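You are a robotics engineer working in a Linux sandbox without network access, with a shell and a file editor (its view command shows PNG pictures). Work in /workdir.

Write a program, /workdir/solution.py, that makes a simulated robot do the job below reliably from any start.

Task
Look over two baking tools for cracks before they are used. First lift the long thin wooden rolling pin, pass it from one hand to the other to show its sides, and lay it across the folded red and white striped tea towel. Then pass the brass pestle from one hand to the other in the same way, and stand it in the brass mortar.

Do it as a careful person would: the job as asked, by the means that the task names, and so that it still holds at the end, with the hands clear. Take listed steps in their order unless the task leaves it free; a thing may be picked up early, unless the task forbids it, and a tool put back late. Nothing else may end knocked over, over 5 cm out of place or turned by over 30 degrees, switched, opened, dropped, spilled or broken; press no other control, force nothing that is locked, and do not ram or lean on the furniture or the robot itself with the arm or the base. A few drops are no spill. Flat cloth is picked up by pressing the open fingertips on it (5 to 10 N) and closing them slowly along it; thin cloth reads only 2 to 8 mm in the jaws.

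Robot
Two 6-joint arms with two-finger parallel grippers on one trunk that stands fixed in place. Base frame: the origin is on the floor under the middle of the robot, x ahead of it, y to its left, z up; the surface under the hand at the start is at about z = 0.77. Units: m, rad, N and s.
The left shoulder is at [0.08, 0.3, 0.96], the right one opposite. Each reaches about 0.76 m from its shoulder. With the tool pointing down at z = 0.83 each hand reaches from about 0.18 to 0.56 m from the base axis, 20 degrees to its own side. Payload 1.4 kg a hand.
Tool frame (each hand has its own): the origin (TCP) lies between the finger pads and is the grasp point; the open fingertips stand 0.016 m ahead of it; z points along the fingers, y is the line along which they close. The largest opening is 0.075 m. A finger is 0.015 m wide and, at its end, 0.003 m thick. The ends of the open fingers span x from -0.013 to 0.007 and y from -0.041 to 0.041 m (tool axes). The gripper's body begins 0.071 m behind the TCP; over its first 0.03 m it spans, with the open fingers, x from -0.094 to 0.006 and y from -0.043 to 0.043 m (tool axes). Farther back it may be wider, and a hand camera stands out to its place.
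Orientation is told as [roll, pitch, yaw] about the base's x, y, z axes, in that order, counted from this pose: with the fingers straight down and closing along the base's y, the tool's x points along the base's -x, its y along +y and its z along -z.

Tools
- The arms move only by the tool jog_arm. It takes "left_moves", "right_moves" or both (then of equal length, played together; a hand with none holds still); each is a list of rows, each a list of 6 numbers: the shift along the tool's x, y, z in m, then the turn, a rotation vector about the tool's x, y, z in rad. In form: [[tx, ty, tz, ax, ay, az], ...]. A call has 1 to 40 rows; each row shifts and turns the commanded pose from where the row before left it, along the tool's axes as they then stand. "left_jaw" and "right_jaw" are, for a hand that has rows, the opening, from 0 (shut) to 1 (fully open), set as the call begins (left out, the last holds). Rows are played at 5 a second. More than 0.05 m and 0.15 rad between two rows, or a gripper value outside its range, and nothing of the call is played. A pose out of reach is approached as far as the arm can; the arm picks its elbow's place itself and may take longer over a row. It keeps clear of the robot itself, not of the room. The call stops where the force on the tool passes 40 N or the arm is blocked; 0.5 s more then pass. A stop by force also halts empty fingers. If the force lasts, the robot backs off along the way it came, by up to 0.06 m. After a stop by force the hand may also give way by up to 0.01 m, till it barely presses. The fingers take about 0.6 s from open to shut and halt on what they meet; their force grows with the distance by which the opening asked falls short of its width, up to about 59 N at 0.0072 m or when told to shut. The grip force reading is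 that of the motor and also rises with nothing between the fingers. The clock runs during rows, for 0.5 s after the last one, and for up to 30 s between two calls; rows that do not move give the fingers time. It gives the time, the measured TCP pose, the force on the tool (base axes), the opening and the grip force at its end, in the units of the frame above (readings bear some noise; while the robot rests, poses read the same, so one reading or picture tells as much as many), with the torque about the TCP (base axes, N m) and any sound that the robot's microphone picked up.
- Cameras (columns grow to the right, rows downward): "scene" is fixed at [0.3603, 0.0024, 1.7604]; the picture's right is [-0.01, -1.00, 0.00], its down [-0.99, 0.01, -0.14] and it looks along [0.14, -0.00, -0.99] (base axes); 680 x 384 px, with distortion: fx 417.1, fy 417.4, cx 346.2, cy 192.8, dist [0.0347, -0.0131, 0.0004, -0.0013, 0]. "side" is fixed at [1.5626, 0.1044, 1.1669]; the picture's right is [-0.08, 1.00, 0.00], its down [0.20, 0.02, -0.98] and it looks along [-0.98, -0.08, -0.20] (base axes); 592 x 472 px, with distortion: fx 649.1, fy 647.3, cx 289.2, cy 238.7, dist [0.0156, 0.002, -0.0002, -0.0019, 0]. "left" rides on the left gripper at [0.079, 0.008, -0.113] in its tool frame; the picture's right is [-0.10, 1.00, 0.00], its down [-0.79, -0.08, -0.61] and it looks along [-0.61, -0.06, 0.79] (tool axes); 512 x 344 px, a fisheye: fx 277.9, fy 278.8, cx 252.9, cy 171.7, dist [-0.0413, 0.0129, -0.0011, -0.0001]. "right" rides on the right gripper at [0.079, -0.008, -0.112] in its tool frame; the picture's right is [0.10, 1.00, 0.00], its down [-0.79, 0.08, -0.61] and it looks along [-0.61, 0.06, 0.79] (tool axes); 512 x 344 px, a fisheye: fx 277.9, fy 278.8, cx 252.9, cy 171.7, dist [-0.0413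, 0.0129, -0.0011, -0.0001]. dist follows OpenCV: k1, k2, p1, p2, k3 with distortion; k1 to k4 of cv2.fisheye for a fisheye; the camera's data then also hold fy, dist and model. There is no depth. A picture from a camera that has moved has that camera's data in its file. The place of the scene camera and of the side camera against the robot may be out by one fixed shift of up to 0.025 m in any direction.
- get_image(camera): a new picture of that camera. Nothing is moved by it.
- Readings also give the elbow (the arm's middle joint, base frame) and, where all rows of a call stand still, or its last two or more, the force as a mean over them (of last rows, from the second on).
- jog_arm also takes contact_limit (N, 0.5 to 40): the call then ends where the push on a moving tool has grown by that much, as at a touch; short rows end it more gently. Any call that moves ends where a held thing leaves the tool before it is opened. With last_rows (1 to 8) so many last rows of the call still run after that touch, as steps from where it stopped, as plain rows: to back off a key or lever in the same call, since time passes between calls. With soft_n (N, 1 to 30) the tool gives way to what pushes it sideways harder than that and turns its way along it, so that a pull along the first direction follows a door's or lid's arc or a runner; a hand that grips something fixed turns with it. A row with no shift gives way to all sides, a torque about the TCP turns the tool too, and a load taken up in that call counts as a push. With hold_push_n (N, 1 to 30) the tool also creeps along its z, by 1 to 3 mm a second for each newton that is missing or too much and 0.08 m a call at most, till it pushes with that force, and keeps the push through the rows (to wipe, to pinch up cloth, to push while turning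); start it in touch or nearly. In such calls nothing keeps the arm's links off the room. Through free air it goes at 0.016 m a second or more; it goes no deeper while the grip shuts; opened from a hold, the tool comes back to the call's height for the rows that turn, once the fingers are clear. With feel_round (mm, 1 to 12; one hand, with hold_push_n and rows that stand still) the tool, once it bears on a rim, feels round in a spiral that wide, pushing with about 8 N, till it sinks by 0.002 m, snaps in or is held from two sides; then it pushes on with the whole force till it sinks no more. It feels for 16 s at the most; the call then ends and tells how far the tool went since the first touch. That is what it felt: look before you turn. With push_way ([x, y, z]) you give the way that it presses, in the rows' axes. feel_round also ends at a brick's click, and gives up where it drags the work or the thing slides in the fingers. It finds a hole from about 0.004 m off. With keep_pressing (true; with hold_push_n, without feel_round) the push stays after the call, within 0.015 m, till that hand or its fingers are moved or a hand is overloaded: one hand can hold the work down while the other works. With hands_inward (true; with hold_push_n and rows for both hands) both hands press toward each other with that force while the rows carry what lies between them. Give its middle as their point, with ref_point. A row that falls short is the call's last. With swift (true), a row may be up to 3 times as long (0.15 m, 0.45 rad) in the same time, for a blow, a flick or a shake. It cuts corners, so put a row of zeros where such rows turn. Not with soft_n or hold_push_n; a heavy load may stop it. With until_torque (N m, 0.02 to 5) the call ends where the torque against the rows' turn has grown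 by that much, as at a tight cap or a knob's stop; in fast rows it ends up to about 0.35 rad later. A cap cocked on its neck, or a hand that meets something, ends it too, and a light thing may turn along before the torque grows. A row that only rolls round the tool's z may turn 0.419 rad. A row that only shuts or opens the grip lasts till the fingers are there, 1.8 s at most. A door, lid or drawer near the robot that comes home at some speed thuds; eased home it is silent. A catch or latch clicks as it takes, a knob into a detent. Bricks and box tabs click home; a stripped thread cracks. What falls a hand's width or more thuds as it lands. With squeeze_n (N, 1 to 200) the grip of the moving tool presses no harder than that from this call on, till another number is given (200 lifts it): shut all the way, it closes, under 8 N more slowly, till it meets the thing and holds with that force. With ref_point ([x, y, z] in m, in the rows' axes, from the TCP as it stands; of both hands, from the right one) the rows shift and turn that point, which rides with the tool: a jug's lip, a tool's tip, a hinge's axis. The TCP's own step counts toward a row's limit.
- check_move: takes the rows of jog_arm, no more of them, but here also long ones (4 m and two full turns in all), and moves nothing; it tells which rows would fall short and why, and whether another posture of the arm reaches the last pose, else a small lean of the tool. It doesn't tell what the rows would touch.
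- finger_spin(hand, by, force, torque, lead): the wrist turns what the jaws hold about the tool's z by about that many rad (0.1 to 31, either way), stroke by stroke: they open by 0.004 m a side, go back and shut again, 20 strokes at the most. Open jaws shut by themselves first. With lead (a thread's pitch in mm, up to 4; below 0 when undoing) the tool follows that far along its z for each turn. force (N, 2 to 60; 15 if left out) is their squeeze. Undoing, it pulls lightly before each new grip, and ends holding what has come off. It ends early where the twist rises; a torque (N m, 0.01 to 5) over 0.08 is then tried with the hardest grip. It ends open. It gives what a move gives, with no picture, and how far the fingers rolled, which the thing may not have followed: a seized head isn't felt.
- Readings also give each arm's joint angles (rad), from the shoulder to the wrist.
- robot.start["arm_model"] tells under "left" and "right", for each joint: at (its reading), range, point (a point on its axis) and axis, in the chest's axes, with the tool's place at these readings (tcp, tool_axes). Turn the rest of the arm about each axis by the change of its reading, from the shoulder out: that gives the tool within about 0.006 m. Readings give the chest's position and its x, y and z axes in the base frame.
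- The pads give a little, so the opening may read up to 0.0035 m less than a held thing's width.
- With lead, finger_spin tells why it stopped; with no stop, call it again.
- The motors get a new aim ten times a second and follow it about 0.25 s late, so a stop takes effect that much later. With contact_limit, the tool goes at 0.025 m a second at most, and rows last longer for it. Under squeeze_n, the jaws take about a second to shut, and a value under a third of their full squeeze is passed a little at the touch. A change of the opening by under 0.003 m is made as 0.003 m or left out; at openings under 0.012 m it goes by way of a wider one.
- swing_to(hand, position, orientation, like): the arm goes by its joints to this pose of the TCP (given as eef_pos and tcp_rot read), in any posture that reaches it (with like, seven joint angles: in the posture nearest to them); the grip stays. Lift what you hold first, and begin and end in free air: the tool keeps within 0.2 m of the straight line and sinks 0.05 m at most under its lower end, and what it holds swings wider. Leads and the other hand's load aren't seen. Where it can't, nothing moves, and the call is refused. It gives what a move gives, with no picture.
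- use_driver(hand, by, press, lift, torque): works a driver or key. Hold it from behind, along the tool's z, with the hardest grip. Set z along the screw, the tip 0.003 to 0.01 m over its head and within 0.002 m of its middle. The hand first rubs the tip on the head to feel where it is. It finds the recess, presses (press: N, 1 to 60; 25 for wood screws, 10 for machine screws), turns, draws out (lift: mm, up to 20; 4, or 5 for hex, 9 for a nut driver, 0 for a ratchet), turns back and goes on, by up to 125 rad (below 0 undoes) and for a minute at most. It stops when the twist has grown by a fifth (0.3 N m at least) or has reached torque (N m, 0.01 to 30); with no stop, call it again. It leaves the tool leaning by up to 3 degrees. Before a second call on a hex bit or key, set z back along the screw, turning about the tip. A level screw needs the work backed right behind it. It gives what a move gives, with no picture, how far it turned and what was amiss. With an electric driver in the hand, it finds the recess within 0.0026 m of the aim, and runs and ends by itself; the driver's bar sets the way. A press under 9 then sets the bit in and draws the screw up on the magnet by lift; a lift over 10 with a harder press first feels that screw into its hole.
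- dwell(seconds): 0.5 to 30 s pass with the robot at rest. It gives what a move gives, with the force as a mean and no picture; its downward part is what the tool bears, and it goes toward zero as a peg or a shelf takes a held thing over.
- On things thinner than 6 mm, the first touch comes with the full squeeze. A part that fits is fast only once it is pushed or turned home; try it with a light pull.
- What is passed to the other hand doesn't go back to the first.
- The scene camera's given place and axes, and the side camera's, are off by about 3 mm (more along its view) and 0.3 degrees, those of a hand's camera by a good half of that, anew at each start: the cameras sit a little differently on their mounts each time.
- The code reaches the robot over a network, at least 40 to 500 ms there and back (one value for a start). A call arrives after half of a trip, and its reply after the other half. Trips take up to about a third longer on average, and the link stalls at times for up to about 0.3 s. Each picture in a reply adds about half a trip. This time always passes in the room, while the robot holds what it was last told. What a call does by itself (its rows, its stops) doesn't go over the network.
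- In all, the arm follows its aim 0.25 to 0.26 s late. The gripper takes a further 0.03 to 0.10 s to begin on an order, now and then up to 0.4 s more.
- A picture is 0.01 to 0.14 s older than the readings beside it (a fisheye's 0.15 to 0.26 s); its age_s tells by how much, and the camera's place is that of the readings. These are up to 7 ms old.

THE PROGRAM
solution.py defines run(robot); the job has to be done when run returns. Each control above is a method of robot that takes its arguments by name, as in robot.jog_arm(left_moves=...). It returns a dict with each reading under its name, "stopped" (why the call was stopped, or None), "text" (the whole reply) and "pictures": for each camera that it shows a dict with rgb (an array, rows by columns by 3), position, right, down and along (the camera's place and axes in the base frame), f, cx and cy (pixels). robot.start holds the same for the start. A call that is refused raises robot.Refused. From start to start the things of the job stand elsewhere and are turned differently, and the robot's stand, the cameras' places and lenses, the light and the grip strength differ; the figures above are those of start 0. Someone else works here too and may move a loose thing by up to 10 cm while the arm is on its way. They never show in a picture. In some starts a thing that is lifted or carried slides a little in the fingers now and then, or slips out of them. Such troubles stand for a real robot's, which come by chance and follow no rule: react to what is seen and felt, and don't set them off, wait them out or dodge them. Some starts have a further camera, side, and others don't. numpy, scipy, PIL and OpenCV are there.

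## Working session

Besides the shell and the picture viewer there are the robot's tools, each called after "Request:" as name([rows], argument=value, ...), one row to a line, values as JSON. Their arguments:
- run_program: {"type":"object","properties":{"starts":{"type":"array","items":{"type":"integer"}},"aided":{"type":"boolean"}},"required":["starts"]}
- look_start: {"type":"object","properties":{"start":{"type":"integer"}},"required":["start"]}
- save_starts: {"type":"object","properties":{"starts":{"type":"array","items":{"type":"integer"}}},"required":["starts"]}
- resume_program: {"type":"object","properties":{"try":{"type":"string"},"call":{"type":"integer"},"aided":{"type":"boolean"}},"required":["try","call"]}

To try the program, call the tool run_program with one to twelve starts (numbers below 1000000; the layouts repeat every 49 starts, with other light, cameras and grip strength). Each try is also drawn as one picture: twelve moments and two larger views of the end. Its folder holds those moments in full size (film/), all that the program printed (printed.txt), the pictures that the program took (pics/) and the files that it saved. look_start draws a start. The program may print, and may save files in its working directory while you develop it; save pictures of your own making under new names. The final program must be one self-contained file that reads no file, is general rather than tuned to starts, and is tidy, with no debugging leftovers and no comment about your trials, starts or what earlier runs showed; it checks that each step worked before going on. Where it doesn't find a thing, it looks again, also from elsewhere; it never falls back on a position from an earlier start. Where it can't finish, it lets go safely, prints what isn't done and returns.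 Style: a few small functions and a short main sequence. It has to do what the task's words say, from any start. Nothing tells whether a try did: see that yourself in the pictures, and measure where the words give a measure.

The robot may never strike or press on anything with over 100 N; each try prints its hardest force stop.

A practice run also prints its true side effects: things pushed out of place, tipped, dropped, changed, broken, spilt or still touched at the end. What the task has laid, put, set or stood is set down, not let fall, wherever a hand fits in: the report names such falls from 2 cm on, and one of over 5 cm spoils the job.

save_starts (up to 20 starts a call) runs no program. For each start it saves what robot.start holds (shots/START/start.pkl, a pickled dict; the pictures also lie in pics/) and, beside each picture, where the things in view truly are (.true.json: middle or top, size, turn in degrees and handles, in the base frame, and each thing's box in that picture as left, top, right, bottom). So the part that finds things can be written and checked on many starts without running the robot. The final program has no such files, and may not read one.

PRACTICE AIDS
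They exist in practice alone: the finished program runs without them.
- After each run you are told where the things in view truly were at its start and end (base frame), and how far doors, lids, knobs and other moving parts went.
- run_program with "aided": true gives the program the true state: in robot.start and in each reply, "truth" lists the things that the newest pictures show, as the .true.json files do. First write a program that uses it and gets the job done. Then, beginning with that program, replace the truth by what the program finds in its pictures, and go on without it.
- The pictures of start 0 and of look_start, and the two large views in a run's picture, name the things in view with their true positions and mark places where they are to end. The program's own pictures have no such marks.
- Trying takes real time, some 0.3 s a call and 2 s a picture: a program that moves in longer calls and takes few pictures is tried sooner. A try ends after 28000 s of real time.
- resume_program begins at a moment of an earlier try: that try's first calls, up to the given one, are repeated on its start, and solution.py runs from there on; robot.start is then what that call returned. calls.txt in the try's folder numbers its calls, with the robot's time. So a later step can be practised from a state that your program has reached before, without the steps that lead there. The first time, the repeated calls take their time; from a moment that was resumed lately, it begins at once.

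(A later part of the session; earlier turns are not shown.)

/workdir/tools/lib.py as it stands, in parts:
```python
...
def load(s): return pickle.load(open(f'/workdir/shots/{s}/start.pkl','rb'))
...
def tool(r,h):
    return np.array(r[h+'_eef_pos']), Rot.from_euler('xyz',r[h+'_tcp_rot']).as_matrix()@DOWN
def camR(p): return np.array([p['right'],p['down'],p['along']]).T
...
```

Request:
run_program(starts=[0,17], aided=true)

```text
start 0: the program ran to its end; ended at 53 s after 37 calls; force stops 0; side effects: none; picture: runs/004_start0/film.png
truly, at the start (base frame, m): thin rolling pin middle [0.467, 0.111, 0.781], turned 54.0 degrees; folded tea towel middle [0.456, -0.158, 0.778], turned -127.0 degrees; brass pestle middle [0.7, 0.134, 0.784], turned 45.0 degrees; brass mortar middle [0.677, -0.008, 0.808], turned -122.0 degrees; side stand middle [4.015, 1.639, 0.36], turned -45.0 degrees; paste bowl middle [0.566, -0.424, 0.795], turned 45.0 degrees; sponge middle [0.269, -0.481, 0.786]; red pepper middle [0.403, -0.536, 0.789], turned 50.0 degrees; red pepper middle [0.437, -0.57, 0.789], turned 47.0 degrees; red pepper middle [0.349, -0.59, 0.789], turned 44.0 degrees; enamel tray middle [0.41, -0.597, 0.78], turned 45.0 degrees; red pepper middle [0.47, -0.604, 0.789], turned 47.0 degrees; bean pot middle [0.721, -0.325, 0.8], turned 45.0 degrees; red pepper middle [0.385, -0.622, 0.789], turned 44.0 degrees; red pepper middle [0.419, -0.656, 0.789], turned 39.0 degrees; tea spoon middle [0.735, -0.467, 0.772], turned 45.0 degrees
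truly, at the end (base frame, m): thin rolling pin middle [0.467, 0.111, 0.781], turned 54.0 degrees; folded tea towel middle [0.456, -0.158, 0.778], turned -127.0 degrees; brass pestle middle [0.7, 0.134, 0.784], turned 45.0 degrees; brass mortar middle [0.677, -0.008, 0.808], turned -122.0 degrees; side stand middle [4.015, 1.639, 0.36], turned -45.0 degrees; sponge middle [0.269, -0.481, 0.786]; red pepper middle [0.403, -0.536, 0.789], turned 50.0 degrees; paste bowl middle [0.566, -0.424, 0.795], turned 45.0 degrees; red pepper middle [0.437, -0.57, 0.789], turned 47.0 degrees; red pepper middle [0.349, -0.59, 0.789], turned 44.0 degrees; enamel tray middle [0.41, -0.597, 0.78], turned 45.0 degrees; tea glass middle [0.948, 0.184, 0.813], turned 45.0 degrees; red pepper middle [0.385, -0.622, 0.789], turned 44.0 degrees; garlic clove middle [0.866, 0.02, 0.777], turned 145.0 degrees; garlic clove middle [0.842, -0.005, 0.777], turned 125.0 degrees; red pepper middle [0.47, -0.604, 0.789], turned 47.0 degrees
truly, parts that move: coffee mill crank turns from 0 (shut) to 360 (open) degrees: -0 at the start, -0 to -0 on the way, -0 at the end
.6 right p=[ 0.4188 -0.1015  0.8541] e=[-1.2 -1.5  4.1] er=[-0.   0.1 -0.3] F=[-8.1, -5.1, -0.3] T=[0.01, 0.02, -0.01] gap=0.075 g=0.1 stop=None pics=[]
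2 t=8.9 right p=[ 0.4183 -0.0989  0.8465] e=[-1.7  1.1 -3.5] er=[-0.1  0.7  0.3] F=[-3.1, -1.0, -1.3] T=[-0.05, -0.06, 0.05] gap=0.075 g=0.1 stop=None pics=[]
3 t=13.8 right p=[ 0.4197 -0.1022  0.8455] e=[-0.3 -2.2 -4.5] er=[-0.4  0.7 -0.6] F=[5.8, 2.3, 0.2] T=[-0.07, 0.04, -0.07] gap=0.075 g=0.1 stop=None pics=[]
4 t=17.2 right p=[ 0.4955 -0.0987  0.8634] e=[-4.5  1.3 -6.6] er=[-0.1  1.4  0.4] F=[2.4, 1.9, 0.4] T=[0.0, 0.07, 0.1] gap=0.075 g=0.2 stop=None pics=[]
5 t=19.3 right p=[ 0.5494 -0.0987  0.8945] e=[-0.6  1.3 -5.5] er=[-0.3  0.8 -0. ] F=[7.5, 3.5, 0.2] T=[-0.06, 0.07, -0.01] gap=0.075 g=0.0 stop=None pics=[]
6 t=21.7 right p=[ 0.679  -0.1493  0.956 ] e=[-1.   0.7  6. ] er=[ 0.1 -0.5 -0.4] F=[-11.4, -2.1, -1.5] T=[0.02, -0.15, -0.07] gap=0.075 g=0.2 stop=None pics=[]
7 t=25.6 right p=[ 0.3025 -0.1501  0.8981] e=[ 2.5 -0.1 -1.9] er=[-0.2 -0.4  0.2] F=[6.7, 2.5, 0.3] T=[-0.03, 0.01, 0.08] gap=0.075 g=0.1 stop=None pics=[]
8 t=28.1 right p=[ 0.4178 -0.1989  0.9212] e=[-2.2  1.1  1.2] er=[ 0.4 -0.2  0.6] F=[-9.9, -1.2, -2.8] T=[0.04, -0.06, 0.01] gap=0.075 g=0.0 stop=None pics=[]
back t=30.6 right p=[ 0.3529 -0.3496  0.9484] e=[ 2.9  0.4 -1.6] er=[0.  0.1 0. ] F=[3.3, 0.3, 0.7] T=[0.02, -0.04, -0.05] gap=0.075 g=0.0 stop=None pics=[]
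0 t=33.3 left p=[0.5128 0.13   0.9099] e=[ 12.8  30.  -10.1] er=[-3.7 -8.4  4.3] F=[-11.4, 3.5, -7.1] T=[-0.39, -1.02, 0.05] gap=0.075 g=0.0 stop=None pics=[]
1 t=35.3 left p=[0.46   0.1402 0.8381] e=[-20.   40.2 -11.9] er=[-0.2  0.4  3.9] F=[10.5, -3.6, 0.1] T=[-0.02, 0.06, -0.05] gap=0.075 g=0.1 stop=None pics=[]
2 t=38.5 left p=[0.4575 0.1405 0.8367] e=[-22.5  40.5 -13.3] er=[0.1 0.6 4.5] F=[6.0, -3.0, 0.7] T=[-0.02, 0.05, 0.06] gap=0.075 g=0.1 stop=None pics=[]
3 t=43.6 left p=[0.4568 0.1384 0.8378] e=[-23.2  38.4 -12.2] er=[0.1 0.4 3.8] F=[9.4, -2.4, -0.6] T=[-0.02, 0.06, -0.05] gap=0.075 g=0.0 stop=None pics=[]
4 t=46.9 left p=[0.5251 0.149  0.8828] e=[-24.9  49.  -17.2] er=[0.6 1.5 4.5] F=[5.3, -2.3, -2.1] T=[0.04, 0.05, 0.06] gap=0.075 g=0.1 stop=None pics=[]
5 t=49.0 left p=[0.5763 0.1485 0.9055] e=[-23.7  48.5 -14.5] er=[0.4 1.  4.2] F=[-1.0, 0.8, -0.2] T=[0.03, -0.02, 0.07] gap=0.075 g=0.0 stop=None pics=[]
6 t=51.2 left p=[0.6524 0.2049 0.9448] e=[-27.6  54.9  -5.2] er=[-0.  -0.   4.1] F=[0.6, -0.4, 0.7] T=[-0.01, 0.08, 0.05] gap=0.075 g=0.0 stop=None pics=[]

start 17: the program ran to its end; ended at 55 s after 37 calls; force stops 0; side effects: none; picture: runs/004_start17/film.png
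truly, at the start (base frame, m): thin rolling pin middle [0.479, -0.111, 0.781], turned 83.0 degrees; folded tea towel middle [0.64, -0.261, 0.778], turned 83.0 degrees; brass pestle middle [0.55, 0.14, 0.784], turned 90.0 degrees; brass mortar middle [0.656, 0.021, 0.808], turned -176.0 degrees; tea glass middle [0.69, 0.35, 0.813], turned 90.0 degrees; tea glass middle [0.67, 0.44, 0.813], turned 90.0 degrees; garlic clove middle [0.748, 0.211, 0.777], turned -150.0 degrees; tea saucer middle [0.67, 0.56, 0.778], turned 124.0 degrees; garlic clove middle [0.748, 0.176, 0.777], turned -170.0 degrees; garlic clove middle [0.749, 0.142, 0.777], turned 170.0 degrees; sponge middle [0.68, -0.6, 0.786]
truly, at the end (base frame, m): thin rolling pin middle [0.479, -0.111, 0.781], turned 83.0 degrees; folded tea towel middle [0.64, -0.261, 0.778], turned 83.0 degrees; brass pestle middle [0.55, 0.14, 0.784], turned 90.0 degrees; brass mortar middle [0.656, 0.021, 0.808], turned -176.0 degrees; garlic clove middle [0.748, 0.211, 0.777], turned -150.0 degrees; garlic clove middle [0.748, 0.176, 0.777], turned -170.0 degrees; tea glass middle [0.69, 0.35, 0.813], turned 90.0 degrees; garlic clove middle [0.749, 0.142, 0.777], turned 170.0 degrees; juice jug middle [0.851, 0.301, 0.815], turned 150.0 degrees; tea glass middle [0.67, 0.44, 0.813], turned 90.0 degrees; ground coffee pot middle [0.91, 0.13, 0.795], turned -90.0 degrees; pomegranate half middle [0.86, 0.44, 0.792], turned 90.0 degrees; small steel bowl middle [0.89, -0.03, 0.79], turned 90.0 degrees; tea saucer middle [0.67, 0.56, 0.778], turned 124.0 degrees; pomegranate half middle [0.845, 0.525, 0.792], turned 90.0 degrees; pomegranate half middle [0.95, 0.43, 0.792], turned 90.0 degrees
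5.8 right p=[ 0.4178 -0.1006  0.8536] e=[-2.2 -0.6  3.6] er=[-0.2 -0.2 -0.6] F=[-6.4, -3.1, -0.1] T=[0.02, -0.01, -0.07] gap=0.075 g=0.1 stop=None pics=[]
2 t=9.1 right p=[ 0.4183 -0.1002  0.8453] e=[-1.7 -0.2 -4.7] er=[-0.5  0.8  0.3] F=[-2.1, -0.1, -1.4] T=[0.01, -0.09, 0.06] gap=0.075 g=0.0 stop=None pics=[]
3 t=14.2 right p=[ 0.4197 -0.1026  0.8451] e=[-0.3 -2.6 -4.9] er=[-0.3  0.5 -0.3] F=[5.7, 2.9, 0.7] T=[-0.04, 0.03, -0.11] gap=0.075 g=0.1 stop=None pics=[]
4 t=17.8 right p=[ 0.4969 -0.0994  0.8633] e=[-3.1  0.6 -6.7] er=[-0.3  1.2  0.4] F=[1.3, 1.0, -2.6] T=[-0.04, 0.09, 0.08] gap=0.075 g=0.0 stop=None pics=[]
5 t=20.1 right p=[ 0.5496 -0.0989  0.8932] e=[-0.4  1.1 -6.8] er=[-0.3  0.8  0.1] F=[8.4, 3.5, -0.7] T=[0.01, 0.08, 0.03] gap=0.075 g=0.0 stop=None pics=[]
6 t=22.6 right p=[ 0.6788 -0.1488  0.9566] e=[-1.2  1.2  6.6] er=[ 0.2 -0.8 -0.3] F=[-12.2, -2.8, -2.6] T=[0.03, -0.1, -0.08] gap=0.075 g=0.0 stop=None pics=[]
7 t=26.8 right p=[ 0.3017 -0.1508  0.8942] e=[ 1.7 -0.8 -5.8] er=[-0.3  0.1  0. ] F=[2.2, 1.5, -0.3] T=[-0.01, -0.07, 0.04] gap=0.075 g=0.1 stop=None pics=[]
8 t=29.3 right p=[ 0.4182 -0.1988  0.921 ] e=[-1.8  1.2  1. ] er=[ 0.2 -0.1  0.2] F=[-8.3, -2.2, -1.7] T=[0.0, -0.06, 0.07] gap=0.075 g=0.0 stop=None pics=[]
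back t=32.0 right p=[ 0.3525 -0.3503  0.947 ] e=[ 2.5 -0.3 -3. ] er=[ 0.   0.2 -0.4] F=[5.7, -1.6, 0.9] T=[-0.03, -0.06, -0.05] gap=0.075 g=0.0 stop=None pics=[]
0 t=34.3 left p=[0.481  0.1423 0.9188] e=[-19.   42.3  -1.2] er=[-0.4 -1.3  4.1] F=[3.8, -1.1, 2.8] T=[0.01, 0.03, -0.03] gap=0.075 g=0.0 stop=None pics=[]
1 t=36.5 left p=[0.4586 0.1429 0.8366] e=[-21.4  42.9 -13.4] er=[0.4 0.4 4.3] F=[4.8, -1.1, 1.4] T=[-0.01, 0.08, -0.06] gap=0.075 g=0.0 stop=None pics=[]
2 t=39.8 left p=[0.4584 0.1422 0.837 ] e=[-21.6  42.2 -13. ] er=[0.3 0.4 4.5] F=[7.2, -3.4, -0.4] T=[0.06, 0.04, 0.05] gap=0.075 g=0.2 stop=None pics=[]
3 t=44.9 left p=[0.4576 0.1388 0.8371] e=[-22.4  38.8 -12.9] er=[0.4 0.7 3.5] F=[5.2, -2.8, -0.1] T=[-0.01, 0.01, -0.02] gap=0.075 g=0.0 stop=None pics=[]
4 t=48.4 left p=[0.5246 0.1496 0.8813] e=[-25.4  49.6 -18.7] er=[0.9 1.4 4.7] F=[-1.2, 0.8, -2.2] T=[0.02, -0.01, 0.04] gap=0.075 g=0.1 stop=None pics=[]
5 t=50.8 left p=[0.5762 0.148  0.9059] e=[-23.8  48.  -14.1] er=[0.1 0.7 4. ] F=[8.6, -3.7, -0.1] T=[0.03, 0.1, 0.08] gap=0.075 g=0.0 stop=None pics=[]
6 t=53.1 left p=[0.651  0.2049 0.9432] e=[-29.   54.9  -6.8] er=[-0.   0.4  4.1] F=[-7.6, -0.7, 0.2] T=[0.0, 0.08, 0.07] gap=0.075 g=0.0 stop=None pics=[]
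```

```bash
cd /workdir; ls runs/004_start17 runs/004_start17/pics | head -40; head -c 3000 runs/004_start17/printed.txt; head -c 1500 runs/004_start17/calls.txt; python3 - <<'E'
import pickle
for s in (0,17):
    L=pickle.load(open(f'runs/004_start{s}/log.pkl','rb'))
    for t,r,c in L:
        if t in('back','0'): print(t,r['text'],'\n')
E
```

```text
runs/004_start17:
calls.txt
film
film.png
log.pkl
pics
printed.txt
solution.py

runs/004_start17/pics:
000_left.json
000_left.png
000_right.json
000_right.png
000_scene.json
000_scene.png
000_side.json
000_side.png
002_right.json
002_right.png
004_right.json
004_right.png
007_right.json
007_right.png
009_right.json
009_right.png
012_right.json
012_right.png
014_right.json
014_right.png
017_right.json
017_right.png
019_right.json
019_right.png
022_right.json
022_right.png
024_right.json
024_right.png
028_left.json
028_left.png
/workdir/runs/004_start17 True ['Refused', '__class__', '__delattr__', '__dict__', '__dir__', '__doc__', '__eq__', '__firstlineno__', '__format__', '__ge__', '__getattr__', '__getattribute__', '__getstate__', '__gt__', '__hash__', '__init__', '__init_subclass__', '__le__', '__lt__', '__module__', '__ne__', '__new__', '__reduce__', '__reduce_ex__', '__repr__', '__setattr__', '__sizeof__', '__static_attributes__', '__str__', '__subclasshook__', '__weakref__', '_answer', '_n', 'start']
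a t=1.6 right p=[ 0.4184 -0.2014  0.9215] e=[-1.6 -1.4  1.5] er=[-0.1 -0.6  0.2] F=[-6.4, -1.9, -2.0] T=[0.01, -0.08, 0.07] gap=0.075 g=0.1 stop=None pics=[]
time: 1.6
left_eef_pos: [0.3962, 0.3031, 0.8858]
left_tcp_rot: [0.005, 0.001, 0.002]
left_force: [0.3, 0.1, 0.7]
left_ft_torque: [0.0, -0.04, 0.04]
left_finger_gap: 0.075
left_gripper_force: 0.0
left_joint angles: [-0.005, 0.466, 0.0, 1.627, 1.051, 1.576, -0.003]
left_elbow: [0.1981, 0.301, 1.1959]
right_eef_pos: [0.4184, -0.2014, 0.9215]
right_tcp_rot: [-0.001, -0.01, 0.004]
right_force: [-6.4, -1.9, -2.0]
right_ft_torque: [0.01, -0.08, 0.07]
right_finger_gap: 0.075
right_gripper_force: 0.1
right_joint angles: [0.243, 0.562, 0.0, 1.333, 1.237, 1.574, 0.239]
right_elbow: [0.216, -0.261, 1.183]
right joints allow a turn about the tool's z of: [1.745, -2.443]
chest position: [-0.0001, -0.0001, 0.9601]
chest axes: [[1.0, 0.0, 0.0], [0.0, 1.0, 0.0], [0.0, 0.0, 1.0]]
dict_keys(['stopped', 'text', 'taken', 'truth', 'pictures']) taken
0 t=3.3 right p=[ 0.4185 -0.2009  0.9215] e=[-1.5 -0.9  1.5] er=[-0.1 -0.7  0.3] F=[-5.3, -0.9, -1.0] T=[0.02, -0.05, 0.05] gap=0.075 g=0.1 stop=None pics=[]
1 t=5.8 right p=[ 0.4178 -0.1006  0.8536] e=[-2.2 -0.6  3.6] er=[-0.2 -0.2 -0.6] F=[-6.4, -3.1, -0.1] T=[0.02, -0.01, -0.07] gap=0.075 g=0.1 stop=None pics=[]
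2 t=9.1 right p=[ 0.4183 -0.1002  0.8453] e=[-1.7 -0.2 -4.7] er=[-0.5  0.8  0.3] F=[-2.1, -0.1, -1.4] T=[0.01, -0.09, 0.06] gap=0.075 g=0.0 stop=None pics=[]
3 t=14.2 right p=[ 0.4197 -0.1026  0.8451] e=[-0.3 -2.6 -4.9] er=[-0.3  0.5 -0.3] F=[5.7, 2.9, 0.7] T=[-0.04, 0.03, -0.11] gap=0.075 g=0.1 stop=None pics=[]
4 t=17.8 right p=[ 0.4969 -0.0994  0.8633] e=[-3.1  0.6 -6.7] er=[-0.3  1.2  0.4] F=[1.3, 1.0, -2.6] T=[-0.04, 0.09, 0.08] gap=0.075 g=0.0 stop=None pics=[]
5 t=20.1 right p=[ 0.5496 -0.0989  0.8932] e=[-0.4  1.1 -6.8] er=[-0.3  0.8  0.1] F=[8.4, 3.5, -0.7] T=[0.01, 0.08, 0.03] gap=0.075 g=0.0 stop=None pics=[]
6 t=22.6 right p=[ 0.6788 -0.1488  0.9566] e=[-1.2  1.2  6.6] er=[ 0.2 -0.8 -0.3] F=[-12.2, -2.8, -2.6] T=[0.03, -0.1, -0.08] gap=0.075 g=0.0 stop=None pics=[]
7 t=26.8 right p=[ 0.3017 -0.1508  0.8942] e=[ 1.7 -0.8 -5.8] er=[-0.3  0.1  0. ] F=[2.2, 1.5, -0.3] T=[-0.01, -0.07, 0.04] gap=0.075 g=0.1 stop=None pics=[]
8 t=29.3 right p=[ 0.4182 -0.1988  0.921 ] e=[-1.8  1.2  1. ] er=[ 0.2 -0.1  0.2] F=[-8.3, -2.2, -1.7] T=[0.0, -0.06, 0.07] gap=0.075 g=0.0 stop=None pics=[]
back t=32.0 right p=[ 0.3525 -0.3503  0.947 ] e=[ 2.5 -0.3 -3. ] er=[ 0.   0.2 -0.4] F=[5.7, 1 1.6 s jog_arm
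2 2.0 s get_image
3 3.3 s jog_arm
4 3.7 s get_image
5 5.8 s jog_arm
6 6.2 s get_image
7 9.1 s jog_arm
8 9.5 s get_image
9 14.2 s jog_arm
10 14.7 s get_image
11 17.8 s jog_arm
12 18.2 s get_image
13 20.1 s jog_arm
14 20.5 s get_image
15 22.6 s jog_arm
16 23.0 s get_image
17 26.8 s jog_arm
18 27.1 s get_image
19 29.3 s jog_arm
20 29.7 s get_image
21 32.0 s jog_arm
22 34.3 s jog_arm
23 34.7 s get_image
24 36.5 s jog_arm
25 36.9 s get_image
26 39.8 s jog_arm
27 40.2 s get_image
28 44.9 s jog_arm
29 45.3 s get_image
30 48.4 s jog_arm
31 48.8 s get_image
32 50.8 s jog_arm
33 51.2 s get_image
34 53.1 s jog_arm
35 53.5 s get_image
36 54.1 s get_image
37 54.7 s get_image
0 time: 3.2
left_eef_pos: [0.3992, 0.2975, 0.8848]
left_tcp_rot: [-0.003, -0.009, -0.008]
left_force: [0.3, -1.7, -0.2]
left_mean force: [0.05, -0.04, 0.0]
left_ft_torque: [0.02, -0.02, 0.0]
left_finger_gap: 0.075
left_gripper_force: 0.1
left_joint angles: [0.005, 0.468, 0.0, 1.627, 1.04, 1.567, -0.003]
left_elbow: [0.1991, 0.2991, 1.196]
right_eef_pos: [0.4202, -0.201, 0.9216]
right_tcp_rot: [-0.002, -0.005, 0.004]
right_force: [-5.8, -1.7, -1.3]
right_mean force: [-4.78, -1.24, -1.53]
right_ft_torque: [0.02, -0.07, 0.04]
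right_finger_gap: 0.075
right_gripper_force: 0.1
right_joint angles: [0.241, 0.574, 0.0, 1.314, 1.248, 1.573, 0.237]
right_elbow: [0.219, -0.261, 1.1821]
right joints allow a turn about the tool's z of: [1.745, -2.269]
chest position: [0.0, 0.0001, 0.96]
chest axes: [[1.0, 0.0, 0.0], [0.0, 1.0, 0.0], [0.0, 0.0, 1.0]] 

back time: 30.6
left_eef_pos: [0.3992, 0.2976, 0.8848]
left_tcp_rot: [-0.003, -0.009, -0.008]
left_force: [-0.6, 1.6, 1.0]
left_ft_torque: [0.04, -0.04, 0.01]
left_finger_gap: 0.075
left_gripper_force: 0.0
left_joint angles: [0.005, 0.468, 0.0, 1.627, 1.04, 1.567, -0.003]
left_elbow: [0.1991, 0.2991, 1.196]
right_eef_pos: [0.3529, -0.3496, 0.9484]
right_tcp_rot: [0.0, 0.002, 0.0]
right_force: [3.3, 0.3, 0.7]
right_ft_torque: [0.02, -0.04, -0.05]
right_finger_gap: 0.075
right_gripper_force: 0.0
right_joint angles: [-0.147, 0.269, 0.0, 1.646, 1.229, 1.571, -0.145]
right_elbow: [0.1488, -0.313, 1.2151]
right joints allow a turn about the tool's z of: [2.269, -1.92]
chest position: [0.0, 0.0001, 0.96]
chest axes: [[1.0, 0.0, 0.0], [0.0, 1.0, 0.0], [0.0, 0.0, 1.0]] 

0 time: 33.3
left_eef_pos: [0.5128, 0.13, 0.9099]
left_tcp_rot: [-0.017, -0.16, -0.272]
left_force: [-11.4, 3.5, -7.1]
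left_ft_torque: [-0.39, -1.02, 0.05]
left_finger_gap: 0.075
left_gripper_force: 0.0
left_joint angles: [0.351, 0.993, 0.0, 0.62, 1.368, 1.566, 0.077]
left_elbow: [0.2861, 0.217, 1.1041]
left hand out of reach, approached as far as the arm can: row 7 (row 7: joint 4 at its end (1 is at the shoulder); short by 0.019 m and 0.035 rad)
right_eef_pos: [0.3528, -0.3497, 0.9483]
right_tcp_rot: [0.0, 0.002, -0.002]
right_force: [2.9, -1.5, 1.1]
right_ft_torque: [0.06, -0.02, -0.05]
right_finger_gap: 0.075
right_gripper_force: 0.0
right_joint angles: [-0.147, 0.269, 0.0, 1.646, 1.229, 1.571, -0.145]
right_elbow: [0.1488, -0.313, 1.2151]
left joints allow a turn about the tool's z of: [2.094, -1.92]
chest position: [0.0, 0.0001, 0.96]
chest axes: [[1.0, 0.0, 0.0], [0.0, 1.0, 0.0], [0.0, 0.0, 1.0]] 

0 time: 3.3
left_eef_pos: [0.3962, 0.3031, 0.8858]
left_tcp_rot: [0.005, 0.001, 0.002]
left_force: [-0.1, 0.2, -0.1]
left_mean force: [0.13, -0.21, -0.14]
left_ft_torque: [0.01, 0.04, -0.06]
left_finger_gap: 0.075
left_gripper_force: 0.1
left_joint angles: [-0.005, 0.466, 0.0, 1.627, 1.051, 1.576, -0.003]
left_elbow: [0.1981, 0.301, 1.1959]
right_eef_pos: [0.4185, -0.2009, 0.9215]
right_tcp_rot: [-0.001, -0.012, 0.005]
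right_force: [-5.3, -0.9, -1.0]
right_mean force: [-4.83, -1.01, -1.1]
right_ft_torque: [0.02, -0.05, 0.05]
right_finger_gap: 0.075
right_gripper_force: 0.1
right_joint angles: [0.244, 0.562, 0.0, 1.333, 1.236, 1.574, 0.239]
right_elbow: [0.216, -0.261, 1.183]
right joints allow a turn about the tool's z of: [1.745, -2.443]
chest position: [-0.0001, -0.0001, 0.9601]
chest axes: [[1.0, 0.0, 0.0], [0.0, 1.0, 0.0], [0.0, 0.0, 1.0]] 

back time: 32.0
left_eef_pos: [0.3963, 0.303, 0.8858]
left_tcp_rot: [0.005, 0.001, 0.0]
left_force: [0.6, 0.4, -0.1]
left_ft_torque: [-0.04, 0.03, 0.0]
left_finger_gap: 0.075
left_gripper_force: 0.0
left_joint angles: [-0.005, 0.466, 0.0, 1.627, 1.051, 1.576, -0.003]
left_elbow: [0.1981, 0.301, 1.1959]
right_eef_pos: [0.3525, -0.3503, 0.947]
right_tcp_rot: [0.0, 0.003, -0.007]
right_force: [5.7, -1.6, 0.9]
right_ft_torque: [-0.03, -0.06, -0.05]
right_finger_gap: 0.075
right_gripper_force: 0.0
right_joint angles: [-0.15, 0.271, 0.0, 1.649, 1.225, 1.571, -0.143]
right_elbow: [0.149, -0.313, 1.214]
right joints allow a turn about the tool's z of: [2.269, -1.92]
chest position: [-0.0001, -0.0001, 0.9601]
chest axes: [[1.0, 0.0, 0.0], [0.0, 1.0, 0.0], [0.0, 0.0, 1.0]] 

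0 time: 34.3
left_eef_pos: [0.481, 0.1423, 0.9188]
left_tcp_rot: [0.0, -0.023, -0.278]
left_force: [3.8, -1.1, 2.8]
left_ft_torque: [0.01, 0.03, -0.03]
left_finger_gap: 0.075
left_gripper_force: 0.0
left_joint angles: [0.353, 1.0, 0.0, 0.579, 1.538, 1.573, 0.075]
left_elbow: [0.2872, 0.216, 1.1018]
left hand out of reach, approached as far as the arm can: row 7 (row 7: joint 4 at its end (1 is at the shoulder); short by 0.019 m and 0.035 rad)
right_eef_pos: [0.3524, -0.3508, 0.9469]
right_tcp_rot: [0.0, 0.003, -0.009]
right_force: [3.0, 1.0, 0.5]
right_ft_torque: [-0.02, -0.02, 0.01]
right_finger_gap: 0.075
right_gripper_force: 0.0
right_joint angles: [-0.15, 0.271, 0.0, 1.649, 1.225, 1.571, -0.141]
right_elbow: [0.149, -0.314, 1.214]
left joints allow a turn about the tool's z of: [2.094, -1.92]
chest position: [-0.0001, -0.0001, 0.9601]
chest axes: [[1.0, 0.0, 0.0], [0.0, 1.0, 0.0], [0.0, 0.0, 1.0]] 
```

```bash
cd /workdir; cat > tools/pm.py <<'E'
import sys,glob,cv2,numpy as np,os
# usage: pm.py out cols scale files...
out=sys.argv[1]; cols=int(sys.argv[2]); sc=float(sys.argv[3]); ims=[]
for f in sys.argv[4:]:
    im=cv2.imread(f); im=cv2.resize(im,None,fx=sc,fy=sc,interpolation=cv2.INTER_AREA if sc<1 else cv2.INTER_CUBIC); cv2.putText(im,os.path.basename(f)[:-4],(5,18),0,0.55,(0,255,0),2); ims.append(im)
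H=max(i.shape[0] for i in ims);W=max(i.shape[1] for i in ims)
ims=[np.pad(i,((0,H-i.shape[0]),(0,W-i.shape[1]),(0,0))) for i in ims]
while len(ims)%cols: ims.append(ims[0]*0)
cv2.imwrite(out,np.vstack([np.hstack(ims[i:i+cols]) for i in range(0,len(ims),cols)]))
E
python3 tools/pm.py view/a.png 4 0.9 $(ls runs/004_start0/pics/*_{right,left}.png | grep -v -e 000_ -e 002_)
```

```text
(no output)
```

View /workdir/view/a.png

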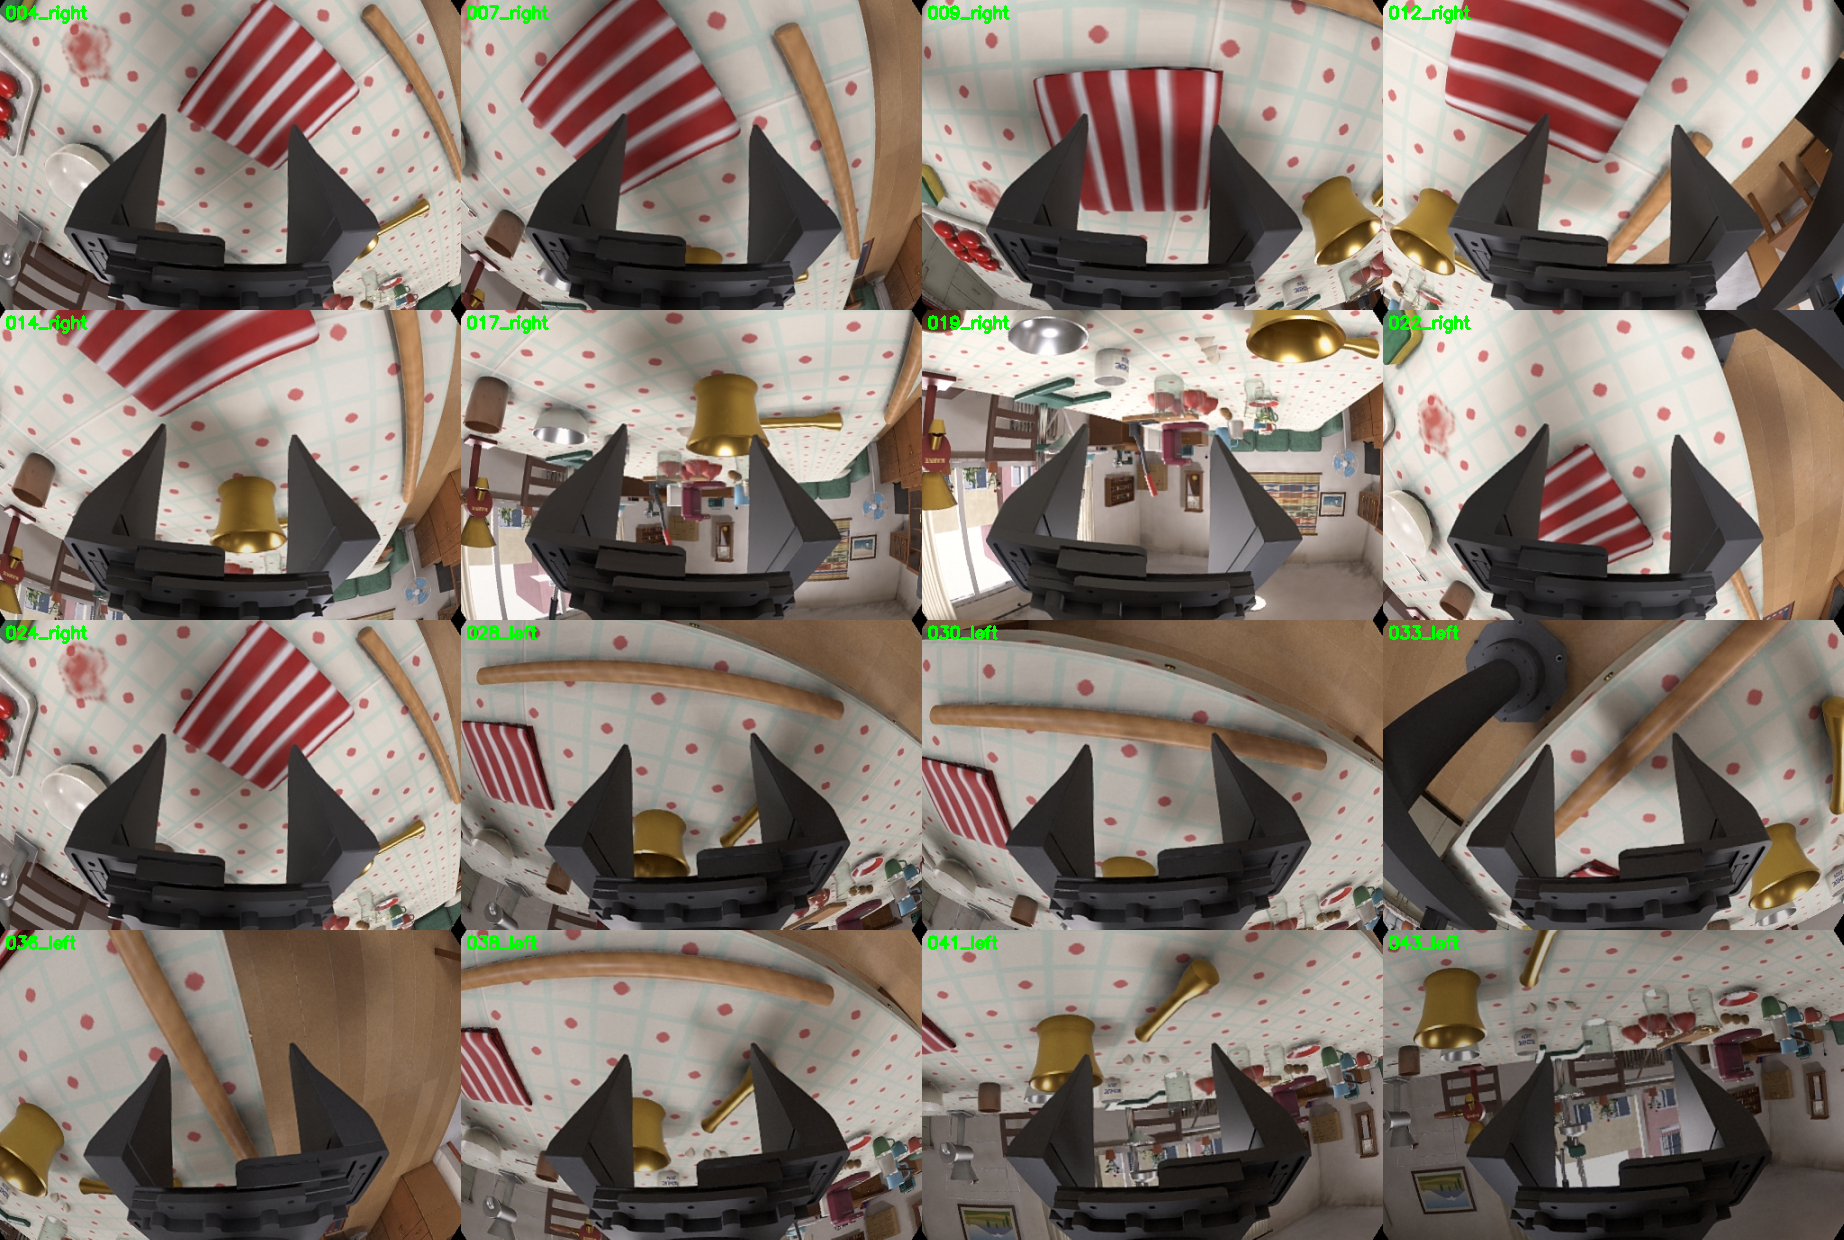

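```bash
cd /workdir; cat >> tools/lib.py <<'E'
def rays(p,uv):
    uv=np.asarray(uv,float).reshape(-1,1,2); K=np.array([[p['f'],0,p['cx']],[0,p['fy'],p['cy']],[0,0,1]])
    if p['model']=='fisheye':
        x=(uv[:,0]-[p['cx'],p['cy']])/[p['f'],p['fy']]; td=np.linalg.norm(x,axis=1)+1e-12; t=td.copy(); d=p['dist']
        for _ in range(8):
            t2=t*t; t=td/(1+t2*(d[0]+t2*(d[1]+t2*(d[2]+t2*d[3]))))
        c=np.c_[x*(np.sin(t)/td)[:,None],np.cos(t)]
    else:
        x=cv2.undistortPoints(uv,K,np.array(p['dist']))[:,0]; c=np.c_[x,np.ones(len(x))]; c/=np.linalg.norm(c,axis=1)[:,None]
    return c@camR(p).T
def onplane(p,uv,z=0.77):
    r=rays(p,uv); return p['position']+r*((z-p['position'][2])/r[:,2])[:,None]
def dots(p,z=0.77):
    im=cv2.GaussianBlur(p['rgb'].astype(np.float32),(0,0),0.7)+8
    red=np.log(im[...,0]/im[...,1])-0.6*np.maximum(np.log(im[...,1]/im[...,2]),0)
    k=cv2.getStructuringElement(cv2.MORPH_ELLIPSE,(31,31) if p['model']=='fisheye' else (13,13))
    top=cv2.morphologyEx(red,cv2.MORPH_TOPHAT,k)
    n,lab,st,cen=cv2.connectedComponentsWithStats((top>0.25).astype(np.uint8))
    out=[]
    for i in range(1,n):
        x,y,w,h,a=st[i]
        if a<6 or a>900 or x==0 or y==0 or x+w==im.shape[1] or y+h==im.shape[0]: continue
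        yy,xx=np.nonzero(lab[y:y+h,x:x+w]==i); uv=np.c_[xx+x,yy+y]
        r=rays(p,uv)
        if r[:,2].max()>-0.12: continue
        P=onplane(p,uv,z)[:,:2]; ev=np.sqrt(np.maximum(np.linalg.eigvalsh(np.cov(P.T)),0))*4
        if ev[0]<0.007 or ev[1]>0.026 or ev[1]>2.2*ev[0]: continue
        wt=top[uv[:,1],uv[:,0]]-0.2
        out.append((uv*wt[:,None]).sum(0)/wt.sum())
    return np.array(out).reshape(-1,2)
def lattice(P):
    from scipy.spatial import cKDTree
    d,i=cKDTree(P).query(P,5); v=(P[i[:,1:]]-P[:,None]).reshape(-1,2); L=np.linalg.norm(v,axis=1); a=np.median(d[:,1:3])
    v=v[abs(L-a)<0.1*a]; th=np.angle(np.exp(4j*np.arctan2(v[:,1],v[:,0])).mean())/4
    z=P[:,0]+1j*P[:,1]; w=a*np.exp(1j*th); c=np.median(P,0); best=None
    for o in z[np.argsort(abs(z-(c[0]+1j*c[1])))[:8]]:
        ww=w
        for rad in (0.2,0.35,0.6,2):
            g=(z-o)/ww; k=np.round(g); m=(abs(g-k)<0.1)&(abs(z-o)<rad)
            if m.sum()<3: break
            ww,o=np.linalg.lstsq(np.c_[k[m],np.ones(m.sum())],z[m],rcond=None)[0]
        if best is None or m.sum()>best[0]: best=(m.sum(),ww,o,abs(z[m]-(k[m]*ww+o)).std(),m)
    return best
E
python3 - <<'E'
import sys; sys.path.insert(0,'tools')
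from lib import *
A=[]
for s in range(60):
    p=load(s)['pictures']['scene']; uv=dots(p); P=onplane(p,uv)[:,:2]; n,w,o,e,m=lattice(P)
    A.append(abs(w))
    if s<14: print(s,len(uv),n,round(abs(w),5),round(np.degrees(np.angle(w)),2),np.round(e*1000,2))
print(np.mean(A),np.std(A))
E
```

```text
0 138 136 0.07024 0.07 0.36
1 125 125 0.07077 0.02 0.42
2 149 146 0.07054 0.11 0.23
3 121 121 0.07105 -0.18 0.38
4 126 126 0.07056 0.18 0.32
5 101 101 0.07018 -0.13 0.34
6 129 128 0.07019 0.42 0.29
7 110 109 0.07014 -44.9 0.36
8 188 187 0.07054 0.08 0.93
9 105 103 0.07104 0.2 0.39
10 137 136 0.07054 -0.35 0.56
11 128 128 0.07045 -0.18 0.26
12 149 149 0.07103 -0.07 0.32
13 134 131 0.07066 0.23 0.59
0.07063235035624241 0.00023858229762245905
```

```bash
cd /workdir; cat >> tools/lib.py <<'E'
from scipy.optimize import least_squares
def moved(p,x,c):
    "camera turned by x[3:] about c and shifted by x[:3]"
    R=Rot.from_rotvec(x[3:6]).as_matrix(); q=dict(p)
    q['position']=c+R@(p['position']-c)+x[:3]
    for k in('right','down','along'): q[k]=R@p[k]
    return q
def fit_hand(p,tcp,w,o,z=0.77,shift=(0,0),verbose=False):
    uv=dots(p,z); P=onplane(p,uv,z); near=np.linalg.norm(P-p['position'],axis=1)<0.6; uv=uv[near]
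    if len(uv)<6: return None
    r0=rays(p,uv); best=[]
    def hit(x):
        R=Rot.from_rotvec(x[3:6]).as_matrix(); c=tcp+R@(p['position']-tcp)+x[:3]; r=r0@R.T
        P=c+r*((z-c[2])/np.minimum(r[:,2],-0.02))[:,None]; return c,r,P
    def nodes(P):
        k=np.round((P[:,0]+1j*P[:,1]-o)/w)*w+o; return np.c_[k.real,k.imag,np.full(len(k),z)]
    rng=np.random.default_rng(0)
    for t in range(40):
        x=np.r_[shift,0,0,0,0]+rng.normal(size=6)*[.008,.008,.005,.04,.04,.04]*(t>0)
        for rad in (0.25,0.3,0.4,0.6,0.6):
            c,r,P=hit(x); N=nodes(P); d=np.linalg.norm(N-c,axis=1); m=d<max(rad,np.sort(d)[4]+1e-6)
            def res(x):
                c,r,_=hit(x); e=N[m]-c; e/=np.linalg.norm(e,axis=1)[:,None]
                return np.r_[((e-r[m])*280).ravel(),(x[:3]-np.r_[shift,0])/0.02,x[3:]/0.1]
            x=least_squares(res,x,loss='soft_l1',f_scale=1.5,max_nfev=8).x
        c,r,P=hit(x); e=nodes(P)-c; e/=np.linalg.norm(e,axis=1)[:,None]; e=np.linalg.norm(e-r,axis=1)*280
        best.append(((e<2).sum()-np.linalg.norm(x[:2]-shift)*20,x,np.median(e),len(uv)))
        if (e<2).mean()>0.75 and np.linalg.norm(x[:2]-shift)<0.035: break
    return max(best,key=lambda b:b[0])
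E
cat > tools/err.py <<'E'
import sys; sys.path.insert(0,'tools')
from lib import *
np.set_printoptions(precision=1,suppress=True,linewidth=200)
for run in sys.argv[1:]:
    L=pickle.load(open(f'{run}/log.pkl','rb')); st=L[0][1]
    p=st['pictures']['scene']; n,w,o,e,m=lattice(onplane(p,dots(p))[:,:2])
    w2=0.05*2**.5*np.exp(1j*np.round(np.angle(w)/(np.pi/4))*np.pi/4)
    print(run,abs(w),np.degrees(np.angle(w)))
    items=[(h,st['pictures'][h],st,'start') for h in('left','right')]+[(list(r['pictures'])[0],list(r['pictures'].values())[0],last,t) for t,r,last in L if t.startswith('pic')]
    for h,p,last,t in items:
        if h not in('left','right'): continue
        tcp,R=tool(last,h); b=fit_hand(p,tcp,w2,o)
        if b is None: print(h,'none'); continue
        print(h[0],t,np.round(last[h+'_joint angles'],1)[[0,1,3,4,5,6]],'dp',b[1][:3]*1000,'rot',np.degrees(b[1][3:]),'tool',np.degrees(R.T@b[1][3:]),f'n={b[0]:.0f}/{b[3]} e={b[2]:.2f}')
E
python3 tools/err.py runs/004_start0 runs/004_start17
```

```text
runs/004_start0 0.07024035527806967 0.06876866045543342
l start [ 0.   0.5  1.6  1.   1.6 -0. ] dp [  4.5 -10.2 -83.9] rot [-19.3 -13.6   2. ] tool [ 19.1 -13.8  -2.2] n=4/13 e=3.57
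r start [ 0.   0.5  1.6  1.   1.6 -0. ] dp [-15.9  -6.6   0.4] rot [-0.8  1.6 -6.1] tool [0.8 1.6 6.1] n=34/36 e=0.15
r pic  [0.2 0.6 1.3 1.2 1.6 0.2] dp [-15.   -9.7  -0. ] rot [-1.3  1.2 -6.3] tool [1.4 1.2 6.3] n=42/43 e=0.14
r pic  [0.5 0.8 1.2 1.1 1.6 0.1] dp [-15.5 -11.6  -0.4] rot [-1.8  0.8 -6.4] tool [1.4 1.4 6.5] n=20/20 e=0.27
r pic  [0.4 0.7 1.4 1.  1.6 1.1] dp [-13.5 -12.7  -2.3] rot [-2.   0.9 -6.1] tool [ 2.1 -0.5  6.1] n=22/22 e=0.15
r pic  [ 0.6  0.7  1.3  1.1  1.6 -0.8] dp [-20.5 -13.8  -1. ] rot [-1.9  0.7 -6.5] tool [-0.4  1.9  6.5] n=16/18 e=0.48
r pic  [0.4 0.7 1.3 0.8 1.6 0.1] dp [-17.8  -8.9  -2.9] rot [ 0.1  2.1 -6. ] tool [1.1 1.9 6. ] n=33/34 e=0.20
r pic  [0.4 0.5 1.6 0.2 1.6 0. ] dp [-18.   -8.5  -5.3] rot [ 2.6  3.1 -5. ] tool [1. 2. 6.] n=29/30 e=0.13
r pic  [ 0.2  0.8  1.   0.3  1.5 -0.1] dp [-17.3  -7.3  -6.3] rot [ 4.   3.7 -4.2] tool [0.7 2.1 6.5] n=22/22 e=0.26
r pic  [0.5 0.5 1.6 1.3 1.5 0.2] dp [-14.  -11.    0.2] rot [-3.3 -0.  -5.9] tool [1.5 1.1 6.5] n=25/25 e=0.18
r pic  [0.2 0.6 1.3 1.2 1.6 0.2] dp [-15.5  -7.7   0. ] rot [-1.3  1.3 -6.1] tool [1.3 1.3 6.1] n=38/39 e=0.13
l pic  [0.4 1.  0.6 1.4 1.6 0.1] dp [-26.3   6.8 -13.3] rot [ 1.4  6.3 -7.7] tool [1.6 6.6 7.5] n=25/28 e=0.18
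l pic  [0.4 0.9 1.1 1.2 1.6 0.1] dp [-1.6 -2.6 13.7] rot [-1.3  1.4 -7.6] tool [1.6 1.  7.6] n=28/28 e=0.12
l pic  [ 0.5  0.8  1.2  1.1  1.6 -0.9] dp [-10.7  -1.3   0.1] rot [-0.4  4.4 -7.4] tool [4.3 0.8 7.4] n=19/19 e=0.17
l pic  [0.3 0.8 1.3 1.1 1.6 1.1] dp [-20.6  -1.9   3.3] rot [-0.7  4.5 -7.7] tool [-2.7  3.7  7.7] n=16/16 e=0.17
l pic  [0.3 0.8 1.1 0.9 1.6 0. ] dp [-17.1   1.8  -3.1] rot [ 2.   3.9 -7.8] tool [1.6 4.3 7.7] n=34/34 e=0.13
l pic  [0.3 0.6 1.5 0.3 1.6 0. ] dp [-16.8  -0.6 -11.4] rot [ 5.3  2.9 -7. ] tool [1.8 4.2 8. ] n=32/32 e=0.10
l pic  [ 0.1  0.7  1.3  0.2  1.5 -0.1] dp [ 55.4  -1.7 -13.6] rot [ 5.6  2.6 -6.1] tool [2.3 4.  7.3] n=25/26 e=0.15
runs/004_start17 0.07079668466383926 -44.91924838167461
l start [-0.   0.5  1.6  1.1  1.6 -0. ] dp [-11.7  12.7   1. ] rot [-1.8 -1.8 -0.5] tool [ 1.8 -1.8  0.5] n=40/42 e=0.20
r start [-0.   0.5  1.6  1.   1.6 -0. ] dp [-12.7  13.9   2.2] rot [0.1 2.9 1. ] tool [-0.1  2.9 -1. ] n=32/33 e=0.12
r pic  [0.2 0.6 1.3 1.2 1.6 0.2] dp [-11.9   9.9   2.3] rot [-0.7  2.6  1. ] tool [ 0.7  2.7 -1. ] n=48/48 e=0.15
r pic  [0.5 0.8 1.2 1.1 1.6 0.2] dp [-10.4   6.3   2.2] rot [-1.4  2.6  1. ] tool [ 0.5  2.9 -1. ] n=30/30 e=0.19
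r pic  [0.4 0.7 1.4 1.  1.6 1.1] dp [-10.8   9.4   0.6] rot [-1.3  2.7  1.3] tool [ 2.7  1.2 -1.3] n=23/23 e=0.17
r pic  [ 0.6  0.7  1.3  1.1  1.6 -0.8] dp [-9.6  3.3  1.1] rot [-1.6  2.7  1. ] tool [-2.4  2.1 -1. ] n=15/15 e=0.08
r pic  [0.4 0.7 1.3 0.8 1.6 0.1] dp [-13.5   7.8  -3.5] rot [-1.7  2.9  1.3] tool [ 0.2  3.3 -1.4] n=29/29 e=0.17
r pic  [0.4 0.5 1.6 0.2 1.6 0. ] dp [-12.1   8.7 -10.4] rot [-2.1  2.9  1. ] tool [-0.   3.4 -1.4] n=25/25 e=0.14
r pic  [ 0.2  0.8  1.1  0.3  1.5 -0.1] dp [-11.   11.1 -13.1] rot [-1.8  2.9  0.6] tool [-0.1  3.4 -0.9] n=14/14 e=0.20
r pic  [0.5 0.5 1.6 1.3 1.5 0.2] dp [-8.2  7.3  4.8] rot [-1.   2.4  0.9] tool [ 0.4  2.6 -0.9] n=23/23 e=0.08
r pic  [0.2 0.6 1.3 1.2 1.6 0.2] dp [-12.4  11.4   2.4] rot [-0.6  2.7  1.2] tool [ 0.6  2.7 -1.2] n=47/47 e=0.12
l pic  [0.4 1.  0.6 1.5 1.6 0.1] dp [-12.8  12.   -0.1] rot [-2.1 -1.2 -0.6] tool [ 1.7 -1.7  0.5] n=39/40 e=0.10
l pic  [0.4 0.9 1.1 1.1 1.6 0.1] dp [-11.9  11.7  -0.6] rot [-2.1 -1.1 -0.5] tool [ 1.7 -1.6  0.5] n=24/25 e=0.12
l pic  [ 0.5  0.8  1.2  1.1  1.6 -0.9] dp [-11.4  10.1  -0.8] rot [-2.2 -0.7 -0.4] tool [-0.2 -2.3  0.4] n=17/18 e=0.18
l pic  [0.3 0.8 1.3 1.1 1.6 1.1] dp [-14.5   9.5   1.1] rot [-1.9 -1.3 -0.8] tool [2.3 0.4 0.8] n=27/28 e=0.14
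l pic  [0.3 0.8 1.1 0.9 1.6 0. ] dp [-13.1  12.8   1.6] rot [-1.5 -1.2 -0.9] tool [ 1.4 -1.5  0.5] n=33/33 e=0.13
l pic  [0.3 0.6 1.5 0.3 1.6 0. ] dp [-14.8  11.3   4.3] rot [-0.7 -1.4 -1.7] tool [ 1.4 -1.5  1. ] n=27/27 e=0.13
l pic  [ 0.1  0.7  1.3  0.2  1.5 -0.1] dp [-15.7  12.4   5.1] rot [-0.2 -1.6 -1.6] tool [ 1.2 -1.6  1.1] n=14/14 e=0.20
```

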